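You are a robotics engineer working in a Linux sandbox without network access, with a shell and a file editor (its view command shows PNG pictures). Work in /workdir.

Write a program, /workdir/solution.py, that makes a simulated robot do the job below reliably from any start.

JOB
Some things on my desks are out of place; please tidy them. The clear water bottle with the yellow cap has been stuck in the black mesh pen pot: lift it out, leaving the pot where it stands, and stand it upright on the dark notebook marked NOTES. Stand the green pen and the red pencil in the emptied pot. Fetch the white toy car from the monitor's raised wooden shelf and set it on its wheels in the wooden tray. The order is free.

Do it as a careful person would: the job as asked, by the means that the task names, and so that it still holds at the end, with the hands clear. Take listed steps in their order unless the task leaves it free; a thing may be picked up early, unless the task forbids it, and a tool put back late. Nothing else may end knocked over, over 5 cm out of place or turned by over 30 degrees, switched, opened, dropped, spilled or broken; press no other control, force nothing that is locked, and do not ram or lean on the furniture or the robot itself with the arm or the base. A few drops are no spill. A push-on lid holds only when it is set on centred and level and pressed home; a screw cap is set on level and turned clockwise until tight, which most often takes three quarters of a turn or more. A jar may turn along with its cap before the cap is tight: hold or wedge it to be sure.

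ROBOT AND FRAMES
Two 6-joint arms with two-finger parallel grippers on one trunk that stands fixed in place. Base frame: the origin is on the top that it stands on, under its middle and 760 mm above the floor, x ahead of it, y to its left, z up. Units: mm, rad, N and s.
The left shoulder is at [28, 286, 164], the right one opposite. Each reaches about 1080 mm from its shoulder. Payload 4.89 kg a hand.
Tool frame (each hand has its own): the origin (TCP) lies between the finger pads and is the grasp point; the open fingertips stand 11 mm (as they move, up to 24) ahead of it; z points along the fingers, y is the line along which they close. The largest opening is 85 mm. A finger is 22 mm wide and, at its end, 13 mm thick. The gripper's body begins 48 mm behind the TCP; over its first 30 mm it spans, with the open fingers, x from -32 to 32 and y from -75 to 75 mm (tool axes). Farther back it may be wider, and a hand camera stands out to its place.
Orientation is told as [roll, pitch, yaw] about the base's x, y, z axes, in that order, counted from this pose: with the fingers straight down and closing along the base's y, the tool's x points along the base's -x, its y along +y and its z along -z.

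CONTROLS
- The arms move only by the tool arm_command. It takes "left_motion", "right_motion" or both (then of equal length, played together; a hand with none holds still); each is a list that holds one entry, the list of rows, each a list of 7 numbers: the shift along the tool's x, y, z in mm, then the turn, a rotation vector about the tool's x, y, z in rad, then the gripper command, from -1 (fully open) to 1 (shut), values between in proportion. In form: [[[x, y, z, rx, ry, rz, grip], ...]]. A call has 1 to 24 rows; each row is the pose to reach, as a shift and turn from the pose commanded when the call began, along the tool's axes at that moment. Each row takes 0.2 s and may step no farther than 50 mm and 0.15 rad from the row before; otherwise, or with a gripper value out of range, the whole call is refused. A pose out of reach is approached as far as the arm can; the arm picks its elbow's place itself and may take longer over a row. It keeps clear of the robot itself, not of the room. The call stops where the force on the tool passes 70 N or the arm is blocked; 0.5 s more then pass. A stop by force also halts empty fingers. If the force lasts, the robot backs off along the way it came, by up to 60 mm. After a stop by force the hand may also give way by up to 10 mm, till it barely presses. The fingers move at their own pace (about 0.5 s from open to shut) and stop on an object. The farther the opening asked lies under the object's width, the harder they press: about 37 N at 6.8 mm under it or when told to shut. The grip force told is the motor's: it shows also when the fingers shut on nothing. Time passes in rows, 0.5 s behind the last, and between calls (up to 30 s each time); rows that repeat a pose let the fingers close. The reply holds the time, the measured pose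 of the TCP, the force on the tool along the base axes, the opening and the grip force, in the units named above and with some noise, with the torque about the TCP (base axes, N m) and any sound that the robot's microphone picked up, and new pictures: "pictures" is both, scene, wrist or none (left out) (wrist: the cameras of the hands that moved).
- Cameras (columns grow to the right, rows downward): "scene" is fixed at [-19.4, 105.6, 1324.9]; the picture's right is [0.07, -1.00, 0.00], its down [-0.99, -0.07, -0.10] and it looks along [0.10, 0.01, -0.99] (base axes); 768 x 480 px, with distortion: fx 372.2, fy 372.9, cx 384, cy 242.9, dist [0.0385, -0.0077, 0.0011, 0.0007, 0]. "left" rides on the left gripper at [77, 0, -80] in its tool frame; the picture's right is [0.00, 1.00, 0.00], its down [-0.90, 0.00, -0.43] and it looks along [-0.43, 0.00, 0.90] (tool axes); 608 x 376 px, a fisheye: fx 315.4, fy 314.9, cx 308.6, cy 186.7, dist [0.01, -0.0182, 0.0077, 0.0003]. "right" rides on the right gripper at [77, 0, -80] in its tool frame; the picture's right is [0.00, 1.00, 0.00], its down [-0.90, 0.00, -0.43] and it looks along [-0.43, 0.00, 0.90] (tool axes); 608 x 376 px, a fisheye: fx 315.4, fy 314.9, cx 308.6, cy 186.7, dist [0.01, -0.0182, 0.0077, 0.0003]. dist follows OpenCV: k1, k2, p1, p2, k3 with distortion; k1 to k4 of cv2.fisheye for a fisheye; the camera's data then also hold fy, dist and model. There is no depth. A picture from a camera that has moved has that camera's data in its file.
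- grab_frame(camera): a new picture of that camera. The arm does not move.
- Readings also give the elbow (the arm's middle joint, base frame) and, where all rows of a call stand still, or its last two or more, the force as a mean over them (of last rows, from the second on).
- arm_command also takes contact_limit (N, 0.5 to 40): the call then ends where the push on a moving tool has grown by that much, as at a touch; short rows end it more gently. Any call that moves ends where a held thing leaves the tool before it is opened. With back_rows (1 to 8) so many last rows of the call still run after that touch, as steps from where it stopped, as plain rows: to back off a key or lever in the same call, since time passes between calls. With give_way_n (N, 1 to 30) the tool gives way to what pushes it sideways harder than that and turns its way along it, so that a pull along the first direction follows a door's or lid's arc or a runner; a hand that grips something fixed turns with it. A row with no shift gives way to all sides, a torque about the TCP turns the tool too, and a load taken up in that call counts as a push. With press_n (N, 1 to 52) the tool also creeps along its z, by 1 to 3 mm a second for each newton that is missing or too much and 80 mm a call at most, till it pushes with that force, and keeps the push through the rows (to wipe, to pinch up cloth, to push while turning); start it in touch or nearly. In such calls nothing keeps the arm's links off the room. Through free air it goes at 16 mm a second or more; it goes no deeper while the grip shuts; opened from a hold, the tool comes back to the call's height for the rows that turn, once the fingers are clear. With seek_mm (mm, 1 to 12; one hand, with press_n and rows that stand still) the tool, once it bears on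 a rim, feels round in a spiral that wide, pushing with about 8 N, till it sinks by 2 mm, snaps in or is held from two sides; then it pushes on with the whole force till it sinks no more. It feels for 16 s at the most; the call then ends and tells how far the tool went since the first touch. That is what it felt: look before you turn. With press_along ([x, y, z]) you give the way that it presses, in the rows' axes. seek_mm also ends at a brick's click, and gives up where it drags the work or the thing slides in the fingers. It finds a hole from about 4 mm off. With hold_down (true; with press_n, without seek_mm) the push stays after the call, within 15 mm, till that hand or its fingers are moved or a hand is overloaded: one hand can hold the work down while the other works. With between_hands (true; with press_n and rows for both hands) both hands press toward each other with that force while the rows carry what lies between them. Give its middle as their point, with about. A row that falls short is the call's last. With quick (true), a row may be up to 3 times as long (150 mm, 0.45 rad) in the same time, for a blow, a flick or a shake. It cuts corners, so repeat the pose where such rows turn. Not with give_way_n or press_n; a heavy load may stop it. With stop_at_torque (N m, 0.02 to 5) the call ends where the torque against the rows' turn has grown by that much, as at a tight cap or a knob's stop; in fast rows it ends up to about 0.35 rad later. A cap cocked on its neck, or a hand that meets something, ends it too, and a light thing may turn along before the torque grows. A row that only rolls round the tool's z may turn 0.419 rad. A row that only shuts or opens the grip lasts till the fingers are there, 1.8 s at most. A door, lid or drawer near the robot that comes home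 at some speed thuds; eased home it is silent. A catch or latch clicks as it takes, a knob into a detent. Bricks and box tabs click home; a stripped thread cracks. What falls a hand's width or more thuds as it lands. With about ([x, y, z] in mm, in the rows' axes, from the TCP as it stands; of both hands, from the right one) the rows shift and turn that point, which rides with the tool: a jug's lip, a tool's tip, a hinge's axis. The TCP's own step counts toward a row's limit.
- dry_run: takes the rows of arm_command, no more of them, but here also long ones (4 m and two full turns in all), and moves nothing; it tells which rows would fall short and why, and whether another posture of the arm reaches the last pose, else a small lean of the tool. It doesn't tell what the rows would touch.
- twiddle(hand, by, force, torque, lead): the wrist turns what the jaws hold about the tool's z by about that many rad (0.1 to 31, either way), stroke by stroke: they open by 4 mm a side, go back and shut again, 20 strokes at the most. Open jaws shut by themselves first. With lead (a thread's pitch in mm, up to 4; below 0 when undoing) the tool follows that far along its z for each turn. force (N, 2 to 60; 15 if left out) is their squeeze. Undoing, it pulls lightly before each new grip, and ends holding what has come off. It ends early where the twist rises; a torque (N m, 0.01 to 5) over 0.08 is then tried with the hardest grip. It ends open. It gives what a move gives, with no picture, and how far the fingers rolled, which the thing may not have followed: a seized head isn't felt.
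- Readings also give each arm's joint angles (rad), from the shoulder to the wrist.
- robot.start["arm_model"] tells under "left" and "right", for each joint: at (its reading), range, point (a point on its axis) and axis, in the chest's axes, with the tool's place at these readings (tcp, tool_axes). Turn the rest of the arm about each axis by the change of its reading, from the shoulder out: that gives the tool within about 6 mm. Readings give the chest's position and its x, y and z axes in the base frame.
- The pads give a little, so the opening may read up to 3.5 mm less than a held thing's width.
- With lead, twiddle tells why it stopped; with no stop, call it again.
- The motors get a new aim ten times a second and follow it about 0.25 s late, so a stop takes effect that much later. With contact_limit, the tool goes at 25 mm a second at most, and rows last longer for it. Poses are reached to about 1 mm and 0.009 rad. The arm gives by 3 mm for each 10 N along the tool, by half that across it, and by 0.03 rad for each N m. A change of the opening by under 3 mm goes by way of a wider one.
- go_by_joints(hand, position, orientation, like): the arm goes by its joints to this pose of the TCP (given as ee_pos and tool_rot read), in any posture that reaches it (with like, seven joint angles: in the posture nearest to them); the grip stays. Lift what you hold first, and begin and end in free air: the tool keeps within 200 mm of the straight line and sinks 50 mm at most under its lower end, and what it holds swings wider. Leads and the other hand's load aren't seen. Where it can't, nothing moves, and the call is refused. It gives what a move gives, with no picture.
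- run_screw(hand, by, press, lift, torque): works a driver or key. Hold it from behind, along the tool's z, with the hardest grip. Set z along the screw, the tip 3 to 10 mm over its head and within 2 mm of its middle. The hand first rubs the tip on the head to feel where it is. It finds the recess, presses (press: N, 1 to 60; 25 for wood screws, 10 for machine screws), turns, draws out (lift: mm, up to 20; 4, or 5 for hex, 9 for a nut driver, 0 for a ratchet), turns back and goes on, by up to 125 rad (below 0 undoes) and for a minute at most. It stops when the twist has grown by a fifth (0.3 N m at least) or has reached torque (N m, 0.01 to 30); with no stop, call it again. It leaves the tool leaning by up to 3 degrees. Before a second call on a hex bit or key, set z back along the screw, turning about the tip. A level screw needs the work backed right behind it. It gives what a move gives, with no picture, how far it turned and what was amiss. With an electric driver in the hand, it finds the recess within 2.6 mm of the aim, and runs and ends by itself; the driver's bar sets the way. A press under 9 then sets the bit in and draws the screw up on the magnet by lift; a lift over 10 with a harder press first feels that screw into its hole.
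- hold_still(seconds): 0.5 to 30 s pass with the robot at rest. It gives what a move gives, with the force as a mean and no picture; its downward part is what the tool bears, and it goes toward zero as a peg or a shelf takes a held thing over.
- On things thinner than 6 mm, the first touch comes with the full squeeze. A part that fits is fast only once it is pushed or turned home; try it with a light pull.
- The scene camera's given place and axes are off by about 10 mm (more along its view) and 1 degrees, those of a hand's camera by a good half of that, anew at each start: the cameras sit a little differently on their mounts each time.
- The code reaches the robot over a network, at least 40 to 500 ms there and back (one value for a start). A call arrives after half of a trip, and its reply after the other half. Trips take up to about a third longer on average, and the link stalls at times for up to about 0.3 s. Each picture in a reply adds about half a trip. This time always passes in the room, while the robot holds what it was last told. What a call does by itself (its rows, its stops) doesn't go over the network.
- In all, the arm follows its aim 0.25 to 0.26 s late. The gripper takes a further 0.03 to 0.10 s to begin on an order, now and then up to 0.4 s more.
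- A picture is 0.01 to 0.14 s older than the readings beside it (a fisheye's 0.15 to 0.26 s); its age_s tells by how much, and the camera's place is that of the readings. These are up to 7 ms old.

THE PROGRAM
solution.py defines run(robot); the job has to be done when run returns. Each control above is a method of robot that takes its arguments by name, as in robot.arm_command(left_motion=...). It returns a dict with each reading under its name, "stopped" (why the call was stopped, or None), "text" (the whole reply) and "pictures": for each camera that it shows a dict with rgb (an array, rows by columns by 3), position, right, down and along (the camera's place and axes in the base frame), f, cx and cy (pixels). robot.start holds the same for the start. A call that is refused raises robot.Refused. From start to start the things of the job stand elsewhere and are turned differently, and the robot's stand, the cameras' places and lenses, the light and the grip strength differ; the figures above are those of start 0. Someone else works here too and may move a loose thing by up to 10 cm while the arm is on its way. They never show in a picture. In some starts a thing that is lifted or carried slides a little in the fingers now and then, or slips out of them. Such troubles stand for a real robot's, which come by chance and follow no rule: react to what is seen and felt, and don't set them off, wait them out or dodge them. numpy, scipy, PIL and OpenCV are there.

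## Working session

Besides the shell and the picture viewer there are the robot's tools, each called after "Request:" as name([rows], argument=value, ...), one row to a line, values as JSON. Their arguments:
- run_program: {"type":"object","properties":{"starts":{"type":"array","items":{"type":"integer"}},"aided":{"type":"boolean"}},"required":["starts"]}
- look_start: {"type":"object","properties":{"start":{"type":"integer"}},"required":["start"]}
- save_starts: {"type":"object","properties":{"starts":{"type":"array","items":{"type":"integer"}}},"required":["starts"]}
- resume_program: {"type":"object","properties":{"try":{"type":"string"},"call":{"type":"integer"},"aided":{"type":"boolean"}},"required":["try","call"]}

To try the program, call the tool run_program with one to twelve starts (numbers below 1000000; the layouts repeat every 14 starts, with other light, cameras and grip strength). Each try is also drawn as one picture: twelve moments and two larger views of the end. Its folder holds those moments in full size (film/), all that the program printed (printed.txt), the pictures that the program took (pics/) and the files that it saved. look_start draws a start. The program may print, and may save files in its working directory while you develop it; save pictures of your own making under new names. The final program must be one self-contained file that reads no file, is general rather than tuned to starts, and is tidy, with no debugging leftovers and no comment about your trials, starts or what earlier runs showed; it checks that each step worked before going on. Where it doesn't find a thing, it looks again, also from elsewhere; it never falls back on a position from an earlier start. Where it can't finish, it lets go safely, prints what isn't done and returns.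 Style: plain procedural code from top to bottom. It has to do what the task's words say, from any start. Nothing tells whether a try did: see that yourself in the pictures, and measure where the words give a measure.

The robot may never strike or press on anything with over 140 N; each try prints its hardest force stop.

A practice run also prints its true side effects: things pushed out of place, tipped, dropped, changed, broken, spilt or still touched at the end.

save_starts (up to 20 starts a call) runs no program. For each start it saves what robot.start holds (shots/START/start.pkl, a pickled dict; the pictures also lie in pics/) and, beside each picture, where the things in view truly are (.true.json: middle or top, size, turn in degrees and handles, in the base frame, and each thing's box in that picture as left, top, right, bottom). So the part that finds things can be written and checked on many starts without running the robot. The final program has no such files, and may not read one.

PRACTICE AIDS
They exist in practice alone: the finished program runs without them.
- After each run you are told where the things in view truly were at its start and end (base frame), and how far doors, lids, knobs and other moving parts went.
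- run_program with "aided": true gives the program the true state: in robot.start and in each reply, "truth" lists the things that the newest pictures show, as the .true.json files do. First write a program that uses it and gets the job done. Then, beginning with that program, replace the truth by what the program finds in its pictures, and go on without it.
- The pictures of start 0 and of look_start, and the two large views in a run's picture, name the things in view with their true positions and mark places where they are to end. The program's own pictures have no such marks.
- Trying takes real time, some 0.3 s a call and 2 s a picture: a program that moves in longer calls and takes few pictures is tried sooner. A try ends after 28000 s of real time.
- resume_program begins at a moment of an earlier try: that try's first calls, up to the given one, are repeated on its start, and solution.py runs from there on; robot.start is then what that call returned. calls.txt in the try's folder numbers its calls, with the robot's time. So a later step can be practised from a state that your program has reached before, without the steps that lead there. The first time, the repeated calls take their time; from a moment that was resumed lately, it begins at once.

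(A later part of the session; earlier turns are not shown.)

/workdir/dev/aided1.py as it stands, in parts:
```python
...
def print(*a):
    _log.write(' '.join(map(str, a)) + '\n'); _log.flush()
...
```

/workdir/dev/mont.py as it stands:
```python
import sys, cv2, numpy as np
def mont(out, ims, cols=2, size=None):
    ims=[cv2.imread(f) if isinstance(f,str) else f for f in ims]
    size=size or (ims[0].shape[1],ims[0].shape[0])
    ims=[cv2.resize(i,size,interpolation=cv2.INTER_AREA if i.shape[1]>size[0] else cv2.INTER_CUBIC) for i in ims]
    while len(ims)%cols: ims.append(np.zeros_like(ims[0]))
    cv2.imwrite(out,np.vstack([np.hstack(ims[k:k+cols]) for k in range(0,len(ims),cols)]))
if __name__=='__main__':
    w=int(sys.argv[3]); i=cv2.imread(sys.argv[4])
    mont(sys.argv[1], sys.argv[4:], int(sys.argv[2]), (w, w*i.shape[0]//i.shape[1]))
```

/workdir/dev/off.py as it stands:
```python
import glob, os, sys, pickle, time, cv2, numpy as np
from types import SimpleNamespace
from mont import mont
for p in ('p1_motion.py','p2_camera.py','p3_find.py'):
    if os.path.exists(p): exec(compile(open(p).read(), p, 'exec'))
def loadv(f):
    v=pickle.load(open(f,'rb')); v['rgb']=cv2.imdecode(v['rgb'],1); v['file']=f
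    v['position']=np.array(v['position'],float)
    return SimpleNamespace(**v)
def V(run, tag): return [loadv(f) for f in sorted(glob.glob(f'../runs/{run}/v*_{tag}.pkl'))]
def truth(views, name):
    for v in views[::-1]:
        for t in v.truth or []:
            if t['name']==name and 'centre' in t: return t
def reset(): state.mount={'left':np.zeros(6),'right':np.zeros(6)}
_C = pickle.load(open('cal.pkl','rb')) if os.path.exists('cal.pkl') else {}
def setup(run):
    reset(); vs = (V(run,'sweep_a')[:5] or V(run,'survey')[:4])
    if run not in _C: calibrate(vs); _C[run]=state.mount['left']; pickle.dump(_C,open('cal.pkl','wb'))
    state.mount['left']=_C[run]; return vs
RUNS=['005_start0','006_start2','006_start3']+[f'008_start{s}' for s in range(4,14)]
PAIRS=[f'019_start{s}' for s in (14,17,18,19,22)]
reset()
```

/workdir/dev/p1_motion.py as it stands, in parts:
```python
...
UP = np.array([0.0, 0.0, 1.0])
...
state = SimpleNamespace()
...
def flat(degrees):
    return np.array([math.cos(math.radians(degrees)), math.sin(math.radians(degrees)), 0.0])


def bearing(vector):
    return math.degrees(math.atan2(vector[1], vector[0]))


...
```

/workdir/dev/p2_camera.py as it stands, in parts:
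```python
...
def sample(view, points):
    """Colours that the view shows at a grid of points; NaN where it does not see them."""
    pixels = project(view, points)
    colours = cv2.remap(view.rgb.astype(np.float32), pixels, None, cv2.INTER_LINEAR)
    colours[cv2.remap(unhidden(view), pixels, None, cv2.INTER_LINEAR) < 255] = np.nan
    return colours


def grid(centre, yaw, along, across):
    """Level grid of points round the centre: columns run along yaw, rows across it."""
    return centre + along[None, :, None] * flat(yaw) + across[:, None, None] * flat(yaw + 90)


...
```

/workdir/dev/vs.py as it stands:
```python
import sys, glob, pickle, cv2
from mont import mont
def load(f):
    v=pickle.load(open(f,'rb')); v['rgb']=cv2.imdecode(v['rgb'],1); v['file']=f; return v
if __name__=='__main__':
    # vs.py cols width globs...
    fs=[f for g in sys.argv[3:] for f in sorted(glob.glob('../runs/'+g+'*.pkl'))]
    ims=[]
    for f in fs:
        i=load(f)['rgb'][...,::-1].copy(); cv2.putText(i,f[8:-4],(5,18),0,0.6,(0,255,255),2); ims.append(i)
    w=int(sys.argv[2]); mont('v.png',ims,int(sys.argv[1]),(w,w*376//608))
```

View /workdir/dev/v.png

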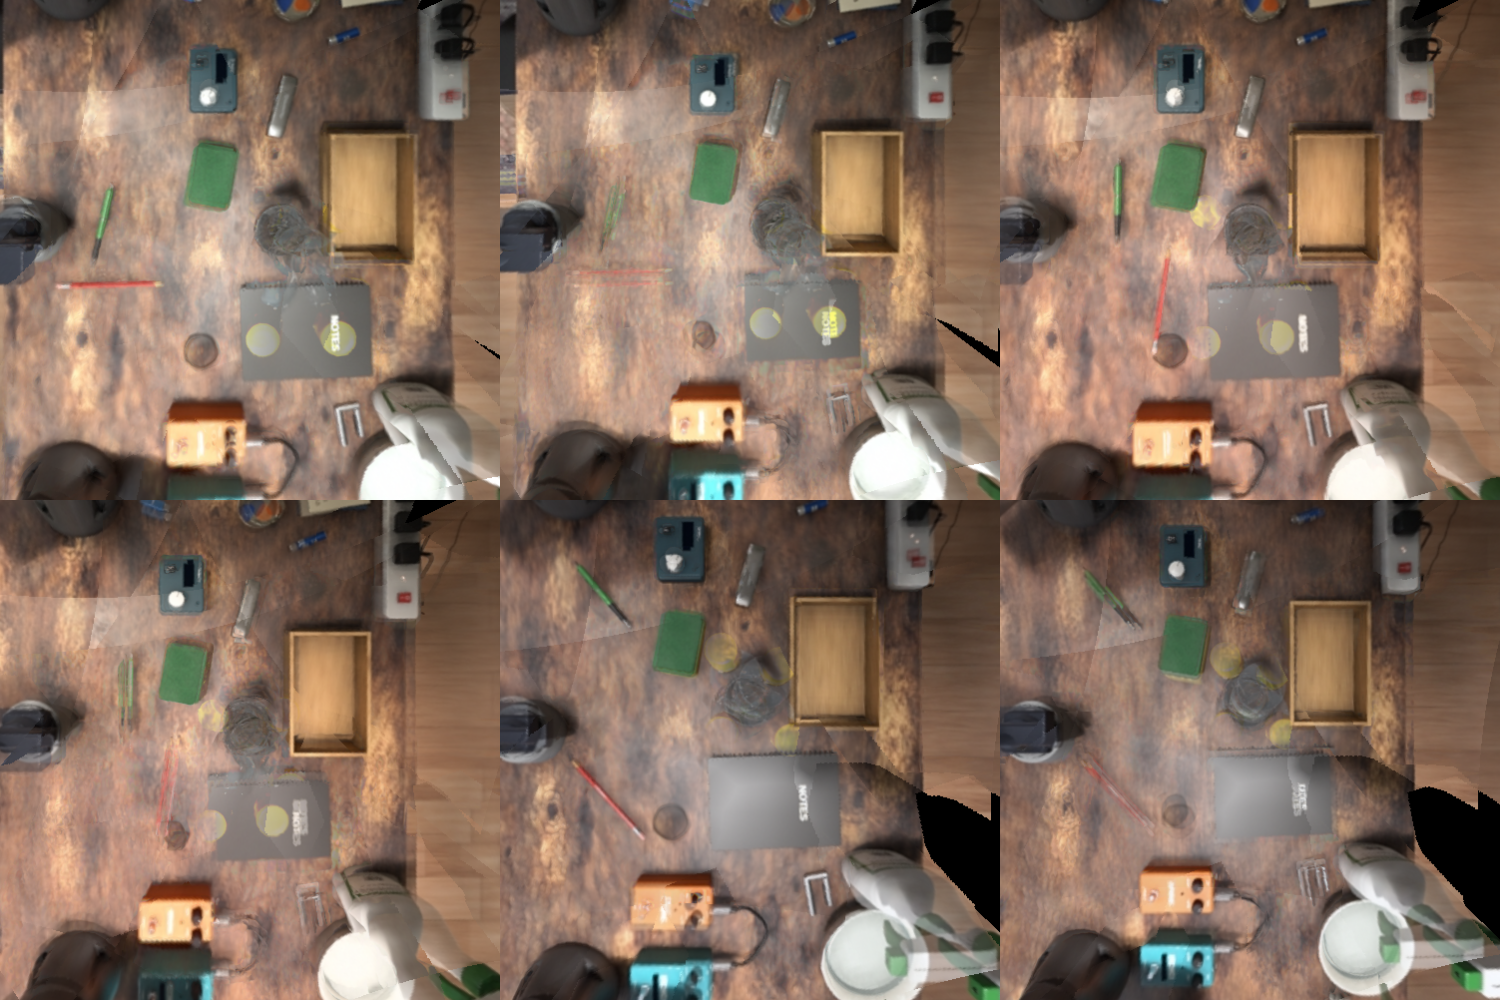

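```bash
cd /workdir/dev && cat > p3_find.py <<'EOF'


# ---------------------------------------------------------------- finding things in the pictures

def tint(colours, name):
    """How much each colour looks like that of the named thing, from 0 to 1."""
    red, green, blue = np.moveaxis(colours / (colours.sum(-1, keepdims=True) + 20.0), -1, 0)
    value = {"pen": lambda: (green - np.maximum(red, blue)) / 0.08,
             "pencil": lambda: (red - 2 * green + blue) / 0.25,
             "cap": lambda: (np.minimum(red, green + 0.04) - blue) / 0.3 - 4 * np.maximum(green - red, 0),
             "tray": lambda: (green - blue) / 0.16 - 8 * np.maximum(red - green - 0.12, 0) - 20 * np.maximum(green - red, 0),
             "notebook": lambda: 1 - (np.abs(red - blue) + np.abs(green - (red + blue) / 2)) / 0.14}[name]()
    return np.clip(value, 0.0, 1.0)


def top_view(views, centre, half, pitch, yaw=0.0):
    """Square picture of the level through the centre, merged from the views; what lies on that level comes out sharp."""
    steps = np.arange(-round(half / pitch), round(half / pitch) + 1) * pitch
    layers = np.sort([sample(view, grid(centre, yaw, steps, steps)) for view in views], axis=0)
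    count = np.isfinite(layers).sum(0, keepdims=True)
    return sum(np.take_along_axis(layers, np.maximum(middle, 0), 0)[0] for middle in ((count - 1) // 2, count // 2)) / 2


def best_box(picture, centre, pitch, length, width, band, closed=True):
    """Score, middle and yaw of the rectangle that stands out best from its surroundings in a top view."""
    picture = np.nan_to_num(picture, nan=0.3).astype(np.float32)
    middle, best = (len(picture) - 1) / 2, (-1.0, centre, 0.0)
    for yaw in np.arange(0.0, 180.0, 3.0):
        turned = cv2.warpAffine(picture, cv2.getRotationMatrix2D((middle, middle), yaw, 1), picture.shape, borderValue=0.3)
        sides = []
        for axis, span, apart in ((0, length, width), (1, width, length))[:1 + closed]:
            size = (int(span / pitch) | 1, int(band / pitch) | 1)
            mean = cv2.blur(turned, size[::-1] if axis else size)
            inner, outer = round((apart - band) / 2 / pitch), round((apart + band) / 2 / pitch)
            sides += [np.roll(mean, way * inner, axis) - np.roll(mean, way * outer, axis) for way in (1, -1)]
        _, score, _, (column, row) = cv2.minMaxLoc((np.min(sides, 0) + np.mean(sides, 0)) / 2 if closed else np.min(sides, 0))
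        if score > best[0]:
            best = score, centre + pitch * ((column - middle) * flat(yaw) + (row - middle) * flat(yaw + 90)), yaw
    return best


def find_box(views, name, around, half):
    """The notebook or the tray, by its colour and the outline of its top."""
    length, width, height = BOXES[name]
    centre = around * LEVEL + height * UP
    score, middle, yaw = best_box(tint(top_view(views, centre, half + 150, 3.0), name), centre, 3.0, length, width, 12)
    state.dbg = score
    return SimpleNamespace(middle=middle, yaw=yaw) if score > 0.2 else None


def find_pot(views, around, half):
    """The middle of the pot's rim, as a dark ring that all views agree on."""
    centre, pitch = around * LEVEL + POT_HEIGHT * UP, 1.5
    steps = np.arange(-34, 35) * pitch
    radius, angle = np.hypot(*np.meshgrid(steps, steps)), np.arctan2(*np.meshgrid(steps, steps))
    rim, outside = np.abs(radius - POT_RADIUS + 1) < 1.6, np.abs(radius - POT_RADIUS - 5) < 2.5
    sectors = []
    for view in views:
        light = np.log(top_view([view], centre, half + 55, pitch).mean(-1) + 12)
        seen = np.isfinite(light).astype(np.float32)
        contrasts = []
        for start in np.arange(-4, 4) * np.pi / 4:
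            part = (angle >= start) & (angle < start + np.pi / 4)
            kernel = (outside & part) / (outside & part).sum() - (rim & part) / (rim & part).sum()
            whole = cv2.filter2D(seen, -1, np.abs(kernel), borderType=cv2.BORDER_CONSTANT) > 1.99
            contrasts.append(whole * np.clip(cv2.filter2D(np.nan_to_num(light), -1, kernel), -0.3, 0.5))
        sectors.append(np.mean(contrasts, 0))
    _, score, _, (column, row) = cv2.minMaxLoc(np.mean(sectors, 0))
    state.dbg = score
    middle = (len(sectors[0]) - 1) / 2
    return centre + pitch * np.array([column - middle, row - middle, 0]) if score > 0.2 else None
EOF
cat > consts.py <<'EOF'
LEVEL = np.array([1.0, 1.0, 0.0])
BOXES = {"notebook": (210.0, 155.0, 13.0), "tray": (200.0, 130.0, 45.0)}
POT_RADIUS, POT_HEIGHT = 40.0, 98.0
EOF
sed -i "s/for p in ('p1_motion.py',/for p in ('p1_motion.py','consts.py',/" off.py
python3 - <<'EOF'
from off import *
np.set_printoptions(precision=1,suppress=True)
t=time.time()
for run in RUNS+PAIRS:
    vs=setup(run); out=[run]
    for name,tn in (('notebook','notebook'),('tray','wooden tray')):
        r=find_box(vs,name,np.array([330,0,0.]),450); T=truth(vs,tn)
        out+=[name[0], round(state.dbg,2), r and (r.middle[:2]-T['centre'][:2]), r and round((r.yaw-T['yaw']+90)%180-90)]
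        # second best: mask out
        L,W,H=BOXES[name]; c=np.array([330,0,H]); P=tint(top_view(vs,c,600,3.0),name); cc=((np.array(T['centre'][:2])-c[:2])/3+200).astype(int); P[cc[1]-38:cc[1]+38,cc[0]-38:cc[0]+38]=np.nan
        out+=['2nd',round(best_box(P,c,3.0,L,W,12)[0],2),'|']
    ps=V(run,'pot')
    if ps:
        T=truth(ps,'pen pot'); r=find_pot(ps,np.array([330,0,0.]),200); out+=['pot',round(state.dbg,2), r is not None and r[:2]-T['centre'][:2]]
        r=find_pot(ps,np.array([330,190,0.]),100); out+=['2nd',round(state.dbg,2)]
    print(*out)
print(time.time()-t)
EOF
```

```text
005_start0 n 0.32 [-2. -2.] 88 2nd 0.23 | t 0.17 None None 2nd 0.17 | pot 0.34 [-1.   1.5] 2nd 0.13
006_start2 n 0.35 [-4. -3.] 89 2nd 0.23 | t 0.21 [  -5. -600.] -90 2nd 0.21 | pot 0.3 [-1.   1.5] 2nd 0.12
006_start3 n 0.34 [-2.  1.] 88 2nd 0.22 | t 0.2 [  -4.  -576.6] -57 2nd 0.2 | pot 0.28 [-1.  3.] 2nd 0.13
008_start4 n 0.34 [ 0. -1.] 88 2nd 0.26 | t 0.27 [  -9. -641.] -90 2nd 0.27 | pot 0.27 [-0.5  1. ] 2nd 0.13
008_start5 n 0.3 [ 0. -2.] 88 2nd 0.23 | t 0.21 [  -0. -600.] -90 2nd 0.21 | pot 0.29 [-0.5  4.5] 2nd 0.13
008_start6 n 0.31 [-2. -2.] 88 2nd 0.18 | t 0.18 None None 2nd 0.18 | pot 0.34 [-1.  3.] 2nd 0.13
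008_start7 n 0.34 [-2. -2.] 88 2nd 0.19 | t 0.2 [  -3.9 -585. ] -54 2nd 0.2 | pot 0.25 [-2.5  1.5] 2nd 0.12
008_start8 n 0.29 [ 0. -2.] 88 2nd 0.24 | t 0.21 [   6. -600.] -90 2nd 0.21 | pot 0.29 [-0.5  3. ] 2nd 0.13
008_start9 n 0.32 [-2. -2.] 88 2nd 0.19 | t 0.19 None None 2nd 0.19 | pot 0.31 [-1.  3.] 2nd 0.13
008_start10 n 0.27 [-2. -2.] 88 2nd 0.19 | t 0.18 None None 2nd 0.18 | pot 0.27 [-1.  3.] 2nd 0.13
008_start11 n 0.33 [ 1. -2.] 88 2nd 0.21 | t 0.2 None None 2nd 0.2 | pot 0.29 [0.5 3. ] 2nd 0.13
008_start12 n 0.35 [ 0. -1.] 88 2nd 0.31 | t 0.29 [ -13.  -638.6] -84 2nd 0.29 | pot 0.31 [-1.   1.5] 2nd 0.13
008_start13 n 0.27 [-0.4 -2.7] -90 2nd 0.2 | t 0.17 None None 2nd 0.17 | pot 0.21 [-1.   1.5] 2nd 0.13
019_start14 n 0.37 [-2.  1.] 88 2nd 0.32 | t 0.18 None None 2nd 0.18 |
019_start17 n 0.38 [-2. -2.] 88 2nd 0.32 | t 0.22 [  -4.  -576.6] -57 2nd 0.22 |
019_start18 n 0.28 [ 0. -1.] 88 2nd 0.19 | t 0.2 [   4.2 -630.7] -63 2nd 0.2 |
019_start19 n 0.31 [-3. -2.] 88 2nd 0.29 | t 0.19 None None 2nd 0.19 |
019_start22 n 0.29 [ 0. -2.] 88 2nd 0.23 | t 0.15 None None 2nd 0.15 |
63.48237991333008
```

```bash
cd /workdir/dev && python3 - <<'EOF'
from off import *
np.set_printoptions(precision=3,suppress=True)
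ims=[]
for run in RUNS+PAIRS:
    vs=setup(run); out=[run]
    for name,tn in (('notebook','notebook'),('tray','wooden tray')):
        c=np.array(truth(vs,tn)['centre'],float); c[2]=BOXES[name][2]
        T=top_view(vs,c,55,3.0); m=np.nanmedian(T.reshape(-1,3),0); out+=[m.round(), m/(m.sum()+20)]
    T=top_view(vs,c*LEVEL-[350,0,0],100,3.0); m=np.nanmedian(T.reshape(-1,3),0); out+=[m.round(), m/(m.sum()+20)]
    print(*out)
    if run in (PAIRS[0],RUNS[11]):
        T=top_view(vs,np.array([330,0,13.]),600,3.0); ims.append(np.nan_to_num(T).astype(np.uint8)[::-1,:,::-1])
        for n in ('notebook','tray'):
            T=top_view(vs,np.array([330,0,BOXES[n][2]]),600,3.0); ims.append(cv2.cvtColor((np.nan_to_num(tint(T,n),nan=.3)*255).astype(np.uint8)[::-1],8))
mont('v.png',ims,3,(450,450))
EOF
```

```text
005_start0 [157. 152. 148.] [0.33  0.318 0.31 ] [198. 153. 102.] [0.419 0.323 0.215] [178. 149. 137.] [0.368 0.308 0.283]
006_start2 [91. 86. 87.] [0.321 0.302 0.307] [169. 128.  90.] [0.415 0.314 0.221] [159. 126. 115.] [0.378 0.3   0.274]
006_start3 [133. 129. 128.] [0.325 0.314 0.313] [147. 111.  76.] [0.416 0.314 0.213] [154. 125. 111.] [0.375 0.305 0.271]
008_start4 [150. 148. 148.] [0.321 0.318 0.318] [161. 124.  84.] [0.413 0.319 0.217] [150. 124. 112.] [0.37  0.305 0.276]
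008_start5 [139. 137. 137.] [0.32  0.317 0.316] [164. 130.  90.] [0.406 0.321 0.223] [141. 119. 108.] [0.364 0.307 0.278]
008_start6 [122. 113. 105.] [0.34  0.313 0.291] [155. 113.  71.] [0.431 0.315 0.198] [140. 110.  94.] [0.385 0.303 0.257]
008_start7 [136. 132. 132.] [0.323 0.314 0.315] [165. 127.  86.] [0.414 0.318 0.217] [160. 133. 122.] [0.367 0.306 0.281]
008_start8 [134. 131. 127.] [0.325 0.317 0.309] [168. 131.  89.] [0.413 0.321 0.217] [153. 124. 108.] [0.378 0.307 0.265]
008_start9 [133. 127. 120.] [0.333 0.318 0.299] [171. 130.  84.] [0.423 0.321 0.207] [161. 131. 115.] [0.377 0.306 0.269]
008_start10 [143. 138. 127.] [0.334 0.322 0.297] [182. 141.  88.] [0.422 0.327 0.205] [168. 137. 118.] [0.378 0.31  0.267]
008_start11 [114. 108. 108.] [0.325 0.309 0.309] [140. 106.  71.] [0.416 0.314 0.211] [135. 110.  97.] [0.374 0.303 0.268]
008_start12 [154. 150. 148.] [0.326 0.318 0.314] [177. 137.  92.] [0.416 0.322 0.216] [158. 128. 110.] [0.38  0.308 0.263]
008_start13 [166. 158. 147.] [0.339 0.321 0.3  ] [180. 136.  86.] [0.427 0.322 0.204] [173. 138. 121.] [0.384 0.305 0.267]
019_start14 [134. 132. 125.] [0.326 0.32  0.305] [200. 159. 107.] [0.411 0.328 0.22 ] [181. 154. 135.] [0.369 0.314 0.276]
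019_start17 [120. 113. 109.] [0.332 0.311 0.302] [188. 143.  98.] [0.419 0.319 0.217] [164. 132. 115.] [0.381 0.305 0.268]
019_start18 [130. 119. 112.] [0.341 0.312 0.295] [178. 133.  90.] [0.424 0.316 0.213] [163. 126. 105.] [0.393 0.304 0.254]
019_start19 [140. 130. 125.] [0.338 0.313 0.301] [203. 152. 103.] [0.424 0.319 0.215] [177. 143. 122.] [0.383 0.31  0.263]
019_start22 [150. 140. 131.] [0.34  0.317 0.298] [221. 169. 113.] [0.423 0.322 0.217] [169. 134. 112.] [0.388 0.309 0.257]
```

View /workdir/dev/v.png

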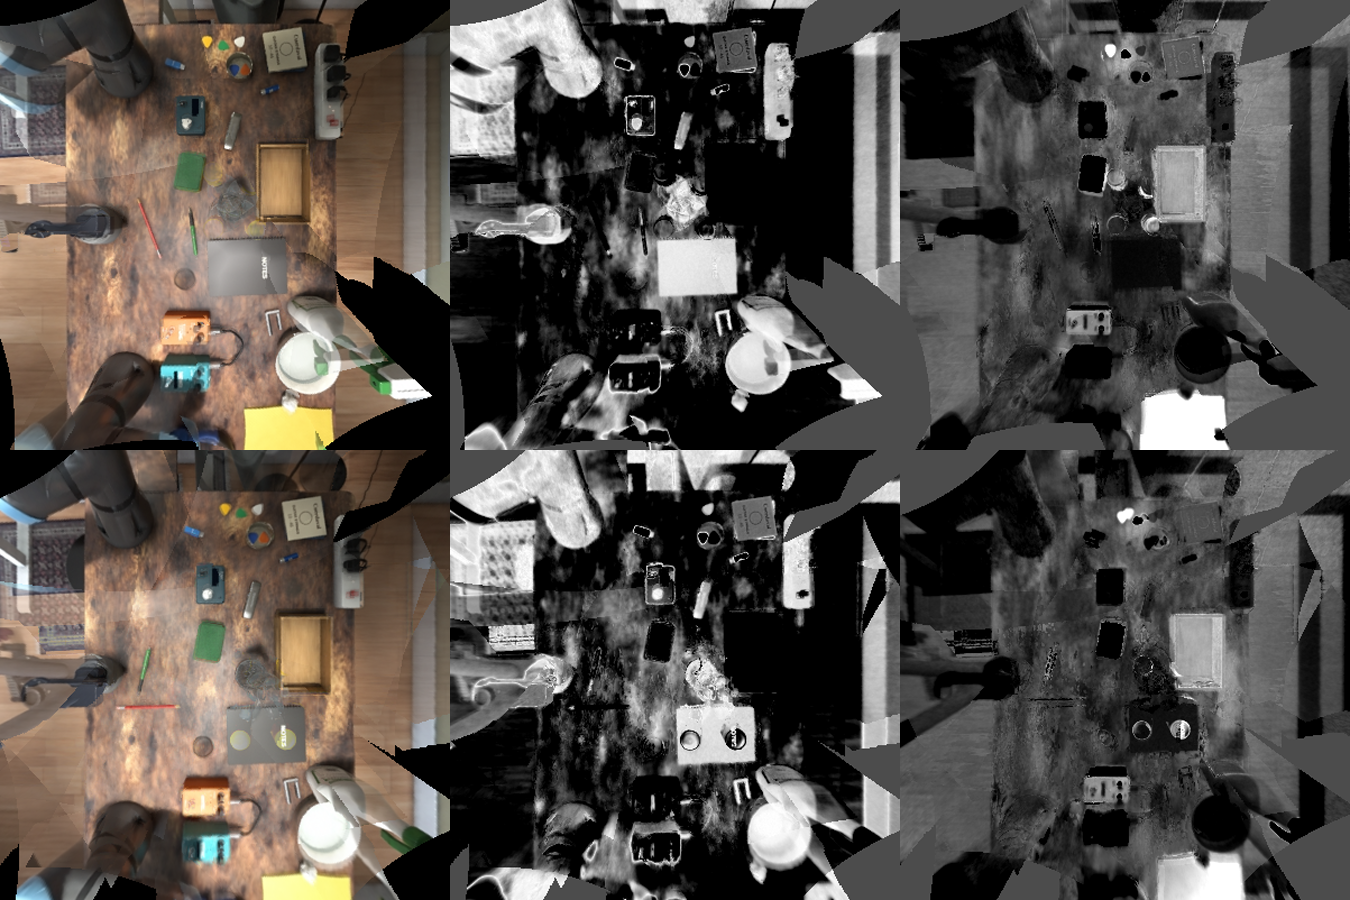

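```bash
cd /workdir/dev && python3 - <<'EOF'
from off import *
np.set_printoptions(precision=2,suppress=True,linewidth=200)
vs=setup(RUNS[11])
for name,tn in (('notebook','notebook'),('tray','wooden tray')):
    T=truth(vs,tn); print(T); c=np.array(T['centre'],float); c[2]=BOXES[name][2]
    P=tint(top_view(vs,c,150,3.0),name)
    print(np.nanmean(P[35:66],0)[8:22], np.nanmean(P[35:66],0)[79:93]); print(np.nanmean(P[:,35:66],1)[12:32],np.nanmean(P[:,35:66],1)[68:88])
    print(best_box(P,c,3.0,*BOXES[name][:2],12))
EOF
```

```text
{'name': 'notebook', 'centre': [390.0, -110.0, 7.0], 'size': [155.0, 210.0, 13.0], 'yaw': -88.0, 'tilt': 0, 'foot_top_z': [0.0, 13.0]}
[0.46 0.47 0.47 0.48 0.49 0.48 0.53 0.73 0.89 0.91 0.92 0.91 0.91 0.92] [0.88 0.88 0.87 0.87 0.86 0.76 0.44 0.22 0.15 0.12 0.09 0.06 0.07 0.11]
[0.29 0.3  0.3  0.29 0.3  0.27 0.26 0.25 0.24 0.24 0.27 0.34 0.53 0.79 0.87 0.87 0.87 0.88 0.88 0.88] [0.9  0.9  0.89 0.89 0.89 0.84 0.67 0.62 0.56 0.45 0.35 0.25 0.21 0.19 0.21 0.21 0.23 0.28 0.29 0.21]
(0.35315296053886414, array([ 390., -110.,   13.]), np.float64(0.0))
{'name': 'wooden tray', 'centre': [480.0, 110.0, 23.0], 'size': [200.0, 130.0, 45.0], 'yaw': 90.0, 'tilt': 0, 'foot_top_z': [0.0, 45.0]}
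[0.17 0.18 0.18 0.18 0.24 0.28 0.37 0.35 0.31 0.3  0.31 0.29 0.24 0.23] [0.43 0.43 0.43 0.43 0.41 0.4  0.39 0.38 0.36 0.34 0.37 0.37 0.36 0.35]
[0.2  0.2  0.25 0.31 0.47 0.55 0.59 0.71 0.67 0.69 0.65 0.5  0.59 0.58 0.63 0.64 0.65 0.64 0.64 0.65] [0.66 0.66 0.64 0.64 0.64 0.64 0.64 0.65 0.64 0.64 0.62 0.66 0.71 0.74 0.63 0.58 0.55 0.24 0.29 0.3 ]
(0.2041841447353363, array([477., 110.,  45.]), np.float64(90.0))
```

```bash
cd /workdir/dev && python3 - <<'EOF'
s=open('p3_find.py').read()
a=s.index('def best_box'); b=s.index('def find_pot')
s=s[:a]+'''def best_match(picture, centre, pitch, rate):
    """Score, place and yaw at which a top view, turned every way, is rated highest."""
    picture, middle, best = np.nan_to_num(picture).astype(np.float32), (len(picture) - 1) / 2, (-1.0, centre, 0.0)
    for yaw in np.arange(0.0, 180.0, 3.0):
        turned = cv2.warpAffine(picture, cv2.getRotationMatrix2D((middle, middle), yaw, 1), picture.shape[:2])
        _, score, _, (column, row) = cv2.minMaxLoc(rate(turned))
        if score > best[0]:
            best = score, centre + pitch * ((column - middle) * flat(yaw) + (row - middle) * flat(yaw + 90)), yaw
    return best


def find_box(views, name, around, half):
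    """The notebook or the tray: four straight edges of the right size round a patch of the right colour."""
    pitch, (length, width, height) = 3.0, BOXES[name]
    long, short = int(length / pitch) | 1, int(width / pitch) | 1

    def rate(turned):
        sides = []
        for axis, size, apart in ((0, (long, 1), short // 2), (1, (1, short), long // 2)):
            step = np.clip(np.roll(turned, 1, axis) - np.roll(turned, -1, axis), -1, 1)
            edge = np.abs(cv2.blur(step, size))
            edge = cv2.dilate(np.maximum(edge[..., 0], edge[..., 1]), np.ones((3, 3), np.uint8))
            sides += [np.roll(edge, apart, axis), np.roll(edge, -apart, axis)]
        return (np.min(sides, 0) + np.mean(sides, 0)) / 2 * cv2.blur(turned[..., 2], (long, short))

    centre = around * LEVEL + height * UP
    colours = top_view(views, centre, half + 130, pitch)
    total = colours.sum(-1) + 20
    layers = [np.log(total) / 0.2, (colours[..., 0] - colours[..., 2]) / total / 0.025, tint(colours, name)]
    state.dbg_layers = np.dstack(layers)
    score, middle, yaw = best_match(np.dstack(layers), centre, pitch, rate)
    state.dbg = score; state.dbg_rate = rate
    return SimpleNamespace(middle=middle, yaw=yaw) if score > 0.3 else None


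'''+s[b:]
s=s.replace('''"tray": lambda: (green - blue) / 0.16 - 8 * np.maximum(red - green - 0.12, 0) - 20 * np.maximum(green - red, 0),''','''"tray": lambda: 1.4 - np.hypot(red - green - 0.1, green - blue - 0.11) / 0.05,''')
s=s.replace('''1 - (np.abs(red - blue) + np.abs(green - (red + blue) / 2)) / 0.14}''','''1.6 - np.hypot(red - blue - 0.02, 2 * green - red - blue) / 0.05}''')
open('p3_find.py','w').write(s)
EOF
python3 - <<'EOF'
from off import *
np.set_printoptions(precision=1,suppress=True)
t=time.time()
for run in RUNS+PAIRS:
    vs=setup(run); out=[run]
    for name,tn in (('notebook','notebook'),('tray','wooden tray')):
        r=find_box(vs,name,np.array([330,0,0.]),450); T=truth(vs,tn)
        out+=[name[0], round(state.dbg,2), r and (r.middle[:2]-T['centre'][:2]), r and round((r.yaw-T['yaw']+45)%90-45)]
        L,W,H=BOXES[name]; c=np.array([330,0,H]); P=state.dbg_layers; cc=((np.array(T['centre'][:2])-c[:2])/3+len(P)//2).astype(int); P[cc[1]-38:cc[1]+38,cc[0]-38:cc[0]+38,2]=0
        out+=['2nd',round(best_match(P,c,3.0,state.dbg_rate)[0],2)]
        # local re-look from single later views
        for tag in (('held2','held3') if name=='notebook' else ('tray',)):
            w=V(run,tag)
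            if w: r=find_box(w[:1],name,np.array(T['centre'],float),110); out+=[tag,round(state.dbg,2), r and round(np.linalg.norm(r.middle[:2]-T['centre'][:2]))]
        out+=['|']
    print(*out)
print(time.time()-t)
EOF
```

```text
005_start0 n 0.93 [-2.3 -2.6] 1 2nd 0.71 held2 0.52 7 held3 0.61 7 | t 0.8 [-2. -0.] 0 2nd 0.44 tray 0.15 None |
006_start2 n 0.62 [-8.1 -4.1] 2 2nd 0.53 held2 0.49 7 held3 0.66 6 | t 0.82 [-2. -0.] 0 2nd 0.24 tray 0.17 None |
006_start3 n 0.93 [-2.5  0.4] 1 2nd 0.72 held2 0.56 3 held3 0.67 4 | t 0.85 [-2.  3.] 0 2nd 0.37 |
008_start4 n 0.94 [-3.1 -1.2] 1 2nd 0.4 held2 0.53 4 held3 0.67 3 | t 0.9 [-3.  1.] 0 2nd 0.22 tray 0.19 None |
008_start5 n 0.87 [-0.6  0.9] 1 2nd 0.49 held2 0.49 3 held3 0.53 3 | t 0.85 [0. 3.] 0 2nd 0.25 |
008_start6 n 0.88 [-2.5  0.4] 1 2nd 0.68 held2 0.49 4 held3 0.53 6 | t 0.76 [-2. -0.] 0 2nd 0.34 |
008_start7 n 0.94 [-5.3 -2.7] 1 2nd 0.57 held2 0.5 4 held3 0.6 4 | t 0.89 [-2. -0.] 0 2nd 0.28 tray 0.19 None |
008_start8 n 0.88 [-0.6  0.9] 1 2nd 0.5 held2 0.49 4 held3 0.57 4 | t 0.88 [0. 3.] 0 2nd 0.27 |
008_start9 n 0.92 [-2.3 -2.6] 1 2nd 0.7 held2 0.53 4 held3 0.62 4 | t 0.83 [ 1. -0.] 0 2nd 0.35 tray 0.22 None |
008_start10 n 0.91 [-2.3 -2.6] 1 2nd 0.69 held2 0.51 4 held3 0.6 4 | t 0.83 [-2. -3.] 0 2nd 0.39 tray 0.22 None |
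008_start11 n 0.94 [-2.5  0.4] 1 2nd 0.58 held2 0.5 43 held3 0.63 3 | t 0.84 [-2. -0.] 0 2nd 0.35 |
008_start12 n 0.95 [-0.1 -1. ] 1 2nd 0.56 held2 0.51 47 held3 0.68 4 | t 0.91 [0. 1.] 0 2nd 0.36 tray 0.2 None |
008_start13 n 0.83 [-3.4 -2.9] 0 2nd 0.73 held2 0.52 67 held3 0.49 7 | t 0.82 [-2. -0.] 0 2nd 0.38 |
019_start14 n 0.7 [-2.3 -2.6] 1 2nd 0.56 | t 0.87 [-2.  3.] 0 2nd 0.36 |
019_start17 n 0.67 [-2.5  0.4] 1 2nd 0.53 | t 0.82 [1. 3.] 0 2nd 0.32 |
019_start18 n 0.75 [-0.1 -1. ] 1 2nd 0.54 | t 0.82 [-3.  1.] 0 2nd 0.42 |
019_start19 n 0.73 [-3.4 -2.3] 1 2nd 0.45 | t 0.83 [-3. -0.] 0 2nd 0.31 |
019_start22 n 0.76 [-3.4 -2.3] 1 2nd 0.46 | t 0.82 [0. 3.] 0 2nd 0.3 |
77.8781156539917
```

```bash
cd /workdir/dev && python3 - <<'EOF'
from off import *
ims=[]
for run in (RUNS[0],RUNS[12],RUNS[1]):
    vs=setup(run); name='notebook'; T=truth(vs,name); r=find_box(vs,name,np.array([330,0,0.]),450)
    c=np.array([330,0,13.]); P=state.dbg_layers; cc=((np.array(T['centre'][:2])-c[:2])/3+len(P)//2).astype(int); P[cc[1]-38:cc[1]+38,cc[0]-38:cc[0]+38,2]=0
    s,m,y=best_match(P,c,3.0,state.dbg_rate); print(s,m,y)
    im=np.nan_to_num(top_view(vs,c,580,3.0)).astype(np.uint8)[...,::-1].copy()
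    cv2.polylines(im,[cv2.boxPoints((tuple((m-c)[:2]/3+len(P)//2),(70,52),y)).astype(int)],True,(0,255,0)); ims.append(im[::-1])
setup(RUNS[3])
for tag in ('tray','tray2','held2'): ims.append(V(RUNS[3],tag)[0].rgb[...,::-1])
mont('v.png',ims,3,(450,380))
EOF
```

```text
0.7138644456863403 [-249.  288.   13.] 90.0
0.7276384234428406 [-249.  294.   13.] 90.0
0.5315288305282593 [ 638.29520226 -395.01401021   13.        ] 39.0
```

View /workdir/dev/v.png

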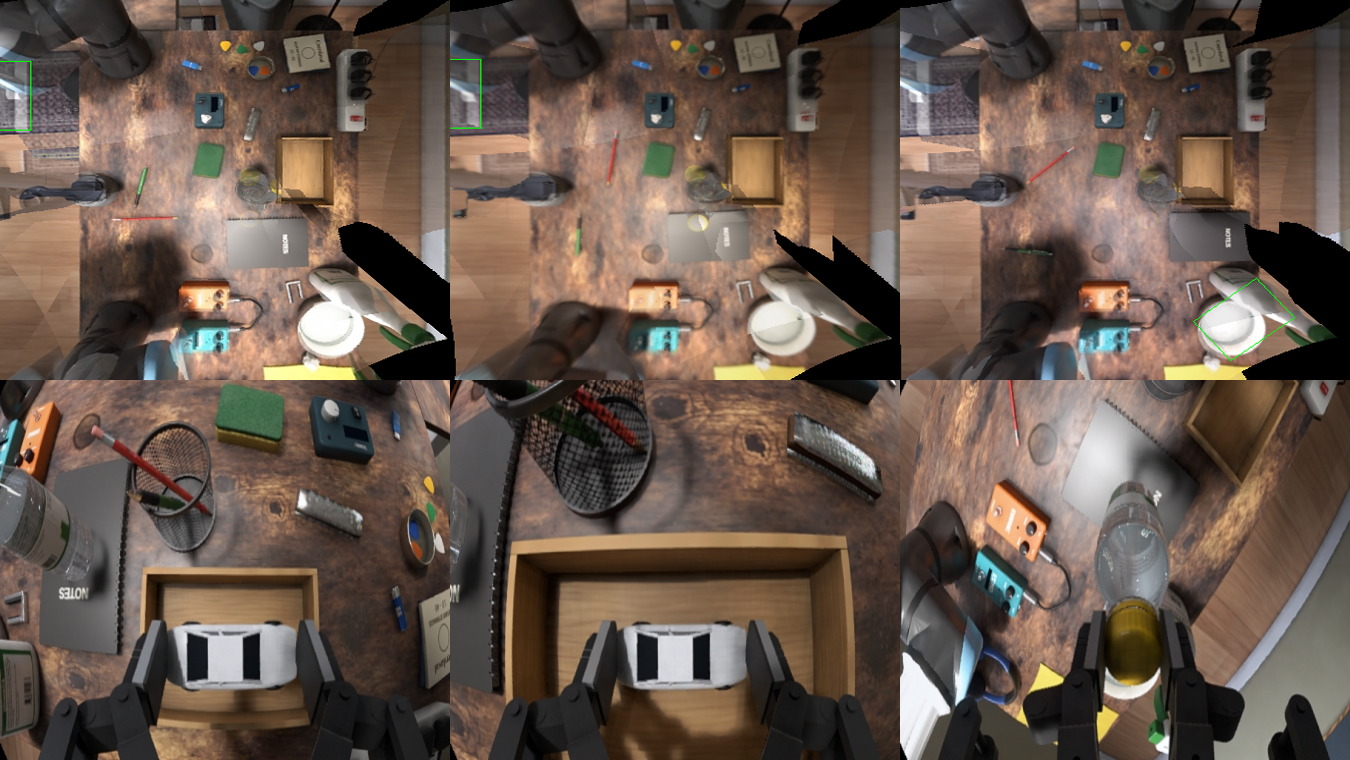

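```bash
cd /workdir/dev && python3 - <<'EOF'
s=open('p3_find.py').read()
a=s.index('def best_match'); b=s.index('def find_pot')
s=s[:a]+'''def best_match(picture, centre, half, pitch, rate):
    """Score, place and yaw at which a top view, turned every way, is rated highest within half of its centre."""
    picture, middle, best = np.nan_to_num(picture).astype(np.float32), len(picture) // 2, (-1.0, centre, 0.0)
    near = cv2.circle(np.zeros(picture.shape[:2], np.uint8), (middle, middle), int(half / pitch), 1, -1)
    for yaw in np.arange(0.0, 180.0, 3.0):
        turned = cv2.warpAffine(picture, cv2.getRotationMatrix2D((middle, middle), yaw, 1), near.shape)
        _, score, _, (column, row) = cv2.minMaxLoc(rate(turned), near)
        if score > best[0]:
            best = score, centre + pitch * ((column - middle) * flat(yaw) + (row - middle) * flat(yaw + 90)), yaw
    return best


def find_box(views, name, around, half):
    """The notebook or the tray: four straight edges of the right size round a patch of the right colour."""
    pitch, (length, width, height) = 3.0, BOXES[name]
    long, short = int(length / pitch) | 1, int(width / pitch) | 1

    def rate(turned):
        seen, sides = (turned[..., 3] > 0.99).astype(np.float32), []
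        for axis, size, apart in ((0, (long, 1), short // 2), (1, (1, short), long // 2)):
            both = np.roll(seen, 1, axis) * np.roll(seen, -1, axis)
            step = np.clip(np.roll(turned[..., :2], 1, axis) - np.roll(turned[..., :2], -1, axis), -1, 1)
            edge = np.maximum(*(np.abs(cv2.blur(step[..., i] * both, size)) for i in (0, 1)))
            edge = cv2.dilate(edge / np.maximum(cv2.blur(both, size), 0.5), np.ones((3, 3), np.uint8))
            sides += [np.roll(edge, apart, axis), np.roll(edge, -apart, axis)]
        colour = cv2.blur(turned[..., 2], (long, short)) / np.maximum(cv2.blur(seen, (long, short)), 0.5)
        return (np.min(sides, 0) + np.mean(sides, 0)) / 2 * colour

    centre = around * LEVEL + height * UP
    colours = top_view(views, centre, half + 135, pitch)
    total = colours.sum(-1) + 20
    layers = [np.log(total) / 0.2, (colours[..., 0] - colours[..., 2]) / total / 0.025,
              tint(colours, name) * np.clip((720 - total) / 120, 0, 1), np.isfinite(total)]
    state.dbg_layers = np.dstack(layers)
    score, middle, yaw = best_match(np.dstack(layers), centre, half, pitch, rate)
    state.dbg = score; state.dbg_rate = rate
    return SimpleNamespace(middle=middle, yaw=yaw) if score > 0.3 else None


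'''+s[b:]
s+='''

def coloured_run(view, name, middle, yaw):
    """Both ends of the coloured barrel of a pen or pencil near a guessed line, as they fall on its level."""
    along, across = np.arange(-140.0, 141.0), np.arange(-16.0, 17.0)
    for _ in range(2):
        colour = tint(sample(view, grid(middle, yaw, along, across)), name)
        hidden = np.isnan(colour[16])
        colour = np.nan_to_num(colour)
        ridge = np.maximum(colour[9:24] - np.maximum(np.median(colour[:8], 0), np.median(colour[25:], 0)), 0)
        strength = cv2.blur(ridge, (3, 5)).max(0)
        on = cv2.morphologyEx((strength > 0.45 * np.median(strength[110:171])).astype(np.uint8)[None], cv2.MORPH_CLOSE,
                              np.ones((1, 11), np.uint8))
        labels = cv2.connectedComponents(on)[1][0]
        run = np.flatnonzero(labels == labels[140])
        if not labels[140] or len(run) < 30:
            return None
        rows, columns = np.meshgrid(across[9:24], along[run], indexing="ij")
        slope, offset = np.polyfit(columns.ravel(), rows.ravel(), 1, w=ridge[:, run].ravel() + 1e-6)
        ends = np.array([middle + s * flat(yaw) + (offset + slope * s) * flat(yaw + 90) for s in along[run[[0, -1]]]])
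        middle, yaw = ends.mean(0), bearing(ends[1] - ends[0])
    return None if hidden[max(run[0] - 5, 0):run[-1] + 6].any() else ends


def stick_in(view, name, around, half):
    """Ends of the coloured barrel of a pen or pencil in one view, as they fall on the level of the given point."""
    pitch, barrel = 2.0, STICKS[name].barrel

    def rate(turned):
        line = cv2.blur(turned, (1, 3))
        ridge = np.clip(line - np.maximum(np.roll(line, 6, 0), np.roll(line, -6, 0)), 0, 0.6) / 0.6
        return cv2.blur(ridge, (int(0.9 * barrel / pitch) | 1, 1))

    score, middle, yaw = best_match(tint(top_view([view], around, half + 80, pitch), name), around, half, pitch, rate)
    state.dbg = score
    return coloured_run(view, name, middle, yaw) if score > 0.4 else None
'''
open('p3_find.py','w').write(s)
EOF
cat >> consts.py <<'EOF'
STICKS = {"pen": SimpleNamespace(barrel=85.0, length=142.0, radius=5.0), "pencil": SimpleNamespace(barrel=135.0, length=172.0, radius=4.0)}
EOF
python3 - <<'EOF'
from off import *
np.set_printoptions(precision=1,suppress=True)
t=time.time()
for run in RUNS[3:]+PAIRS[:2]:
    vs=setup(run)
    for name in ('pen','pencil'):
        out=[run[4:],name]
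        for v in vs+V(run,name+'_high')[:1]+V(run,name+'_low')[:1]+V(run,name+'_at')[:1]:
            T=truth([v],name) or truth(vs,name); c=np.array(T['centre'],float); d=flat(T['yaw'])
            e=stick_in(v,name,np.array([300,0,STICKS[name].radius]),450) if 'survey' in v.tag or 'sweep' in v.tag else stick_in(v,name,c,110)
            if e is None: out+=['(%.2f)'%state.dbg]; continue
            a=np.sort((e-c)@d); l=(e-c)@flat(T['yaw']+90)
            out+=['%.2f[%d %d|%.1f]'%(state.dbg,a[0],a[1],l[np.argmax(abs(l))])]
        print(*out)
print(time.time()-t)
EOF
```

```text
start4 pen (0.69) 0.48[697 737|12.2] 1.00[-63 18|0.8] 1.00[-62 19|0.2] 1.00[-61 20|0.5] 0.99[-62 20|1.0] 1.00[-63 20|1.4]
start4 pencil 1.00[-62 71|1.7] 0.86[-61 8|1.3] 0.96[-44 72|1.2] 0.53[-211 -132|53.6] 1.00[-63 71|1.4] 1.00[-64 71|1.0] (0.99)
start5 pen 1.00[-63 19|2.2] 1.00[-65 18|1.9] 1.00[-65 18|2.6] 1.00[-64 19|1.9] 0.99[-62 19|2.0] 1.00[-61 21|2.4] 0.99[-63 19|3.6]
start5 pencil 0.97[-62 69|-1.0] 0.57[-23 75|-1.8] 0.97[-175 -159|-104.7] 1.00[-60 73|0.9] 1.00[-62 73|-1.0] 1.00[-62 73|0.6] 1.00[-62 75|0.9]
start6 pen 1.00[-60 22|2.2] 1.00[-59 23|0.8] 1.00[-60 21|0.4] 1.00[-59 21|1.0] 0.99[-61 19|0.5] 0.99[-63 19|0.7] 0.99[-63 19|0.2]
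start6 pencil 1.00[-61 74|0.8] 1.00[-60 74|-0.3] 0.93[-291 -203|-70.6] (0.60) 1.00[-61 74|0.3] 1.00[-62 74|-0.7] (1.00)
start7 pen (0.85) 0.99[-64 18|7.1] 1.00[-62 19|5.3] 1.00[-64 17|3.8] 1.00[-63 19|1.3] 0.99[-65 18|1.3] 1.00[-66 18|1.2]
start7 pencil 1.00[-57 75|-0.2] 1.00[-59 74|-1.0] 0.94[-59 74|-0.6] 1.00[-59 73|-0.9] 0.95[-61 74|1.3] 0.99[-62 75|1.2] 0.99[-62 76|0.8]
start8 pen 0.53[314 315|-571.9] 1.00[-63 18|3.3] 1.00[-62 20|3.2] 1.00[-62 18|1.7] 1.00[-60 21|0.6] 1.00[-60 21|0.7] 0.99[-62 19|1.8]
start8 pencil 0.76[-303 -299|50.7] 0.78[-20 72|-0.9] 0.99[-61 73|-0.6] 1.00[-62 71|0.2] 1.00[-62 72|-0.9] 1.00[-63 72|-0.3] (0.99)
start9 pen 1.00[-61 19|4.5] 1.00[-60 21|3.6] 1.00[-61 21|2.2] 1.00[-60 19|2.7] 1.00[-61 20|1.7] 0.99[-62 21|2.3] 0.99[-62 21|2.2]
start9 pencil 0.98[-64 61|1.1] 0.58[-2 73|1.0] 1.00[-63 72|-0.6] 1.00[-64 70|0.8] 1.00[-62 72|1.1] 1.00[-63 73|1.1] 1.00[-64 73|1.6]
start10 pen 1.00[-60 20|3.7] 1.00[-59 23|2.9] 1.00[-59 22|1.3] 1.00[-60 21|2.5] 0.99[-61 20|1.6] 0.98[-62 19|0.8] 0.98[-63 20|0.2]
start10 pencil 0.92[-63 51|1.2] 0.47[11 72|0.4] 1.00[-62 73|1.0] 1.00[-63 70|1.8] 1.00[-61 73|-0.6] 1.00[-62 75|0.9] 1.00[-63 75|1.4]
start11 pen 1.00[-62 17|1.5] 1.00[-61 20|1.3] 1.00[-61 20|0.6] 1.00[-62 19|1.0] 0.99[-62 19|0.4] 0.98[-63 19|0.2] 0.98[-63 19|0.3]
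start11 pencil 0.99[-60 71|-1.1] 0.97[-61 74|-1.2] 1.00[-61 72|-1.8] 0.53[1 72|-2.0] 1.00[-62 72|-1.3] 1.00[-62 74|-1.5] (1.00)
start12 pen 1.00[-64 17|4.0] 1.00[-62 21|3.5] 1.00[-62 20|1.9] 1.00[-63 18|2.5] 1.00[-63 20|1.5] 1.00[-64 19|2.8] 1.00[-64 19|2.8]
start12 pencil 1.00[-62 70|0.2] 1.00[-61 73|1.0] 1.00[-61 73|0.7] 0.46[12 73|0.6] 1.00[-63 71|0.9] 1.00[-64 73|0.3] (1.00)
start13 pen 1.00[-61 16|2.6] 0.97[-60 17|3.0] 1.00[-60 17|1.7] 1.00[-61 17|2.2] 0.97[-63 18|0.8] 0.98[-63 18|0.6] 0.98[-64 18|0.5]
start13 pencil 1.00[-60 73|-0.1] (1.00) 1.00[-62 71|0.8] 1.00[-61 72|0.1] 0.63[-62 5|1.0] 0.89[-64 26|1.5] 0.88[-64 29|1.8]
start14 pen 1.00[-61 23|1.0] 1.00[-62 20|1.0] 1.00[-62 19|1.7] 1.00[-61 22|1.2] 1.00[-61 22|1.0]
start14 pencil 1.00[-65 70|-0.7] 1.00[-63 70|1.4] 1.00[-61 72|1.8] 1.00[-62 70|0.6] 1.00[-63 70|1.0]
start17 pen 1.00[-65 15|1.1] 1.00[-64 17|1.3] 1.00[-63 17|1.3] 1.00[-65 17|-0.9] 0.44[-56 30|-263.1]
start17 pencil 1.00[-65 69|0.5] 0.99[-63 71|-0.7] 1.00[-61 72|0.3] 0.49[-67 72|1.3] 0.88[-65 40|1.2]
58.99816274642944
```

```bash
cd /workdir/dev && python3 vs.py 3 608 '008_start13/v*pencil_high' '008_start13/v*pencil_low' '008_start13/v*pencil_at' '008_start13/v*pencil_over' '008_start13/v*pencil_placed' '008_start13/v*pencil_placed2'
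```

```text
(no output)
```

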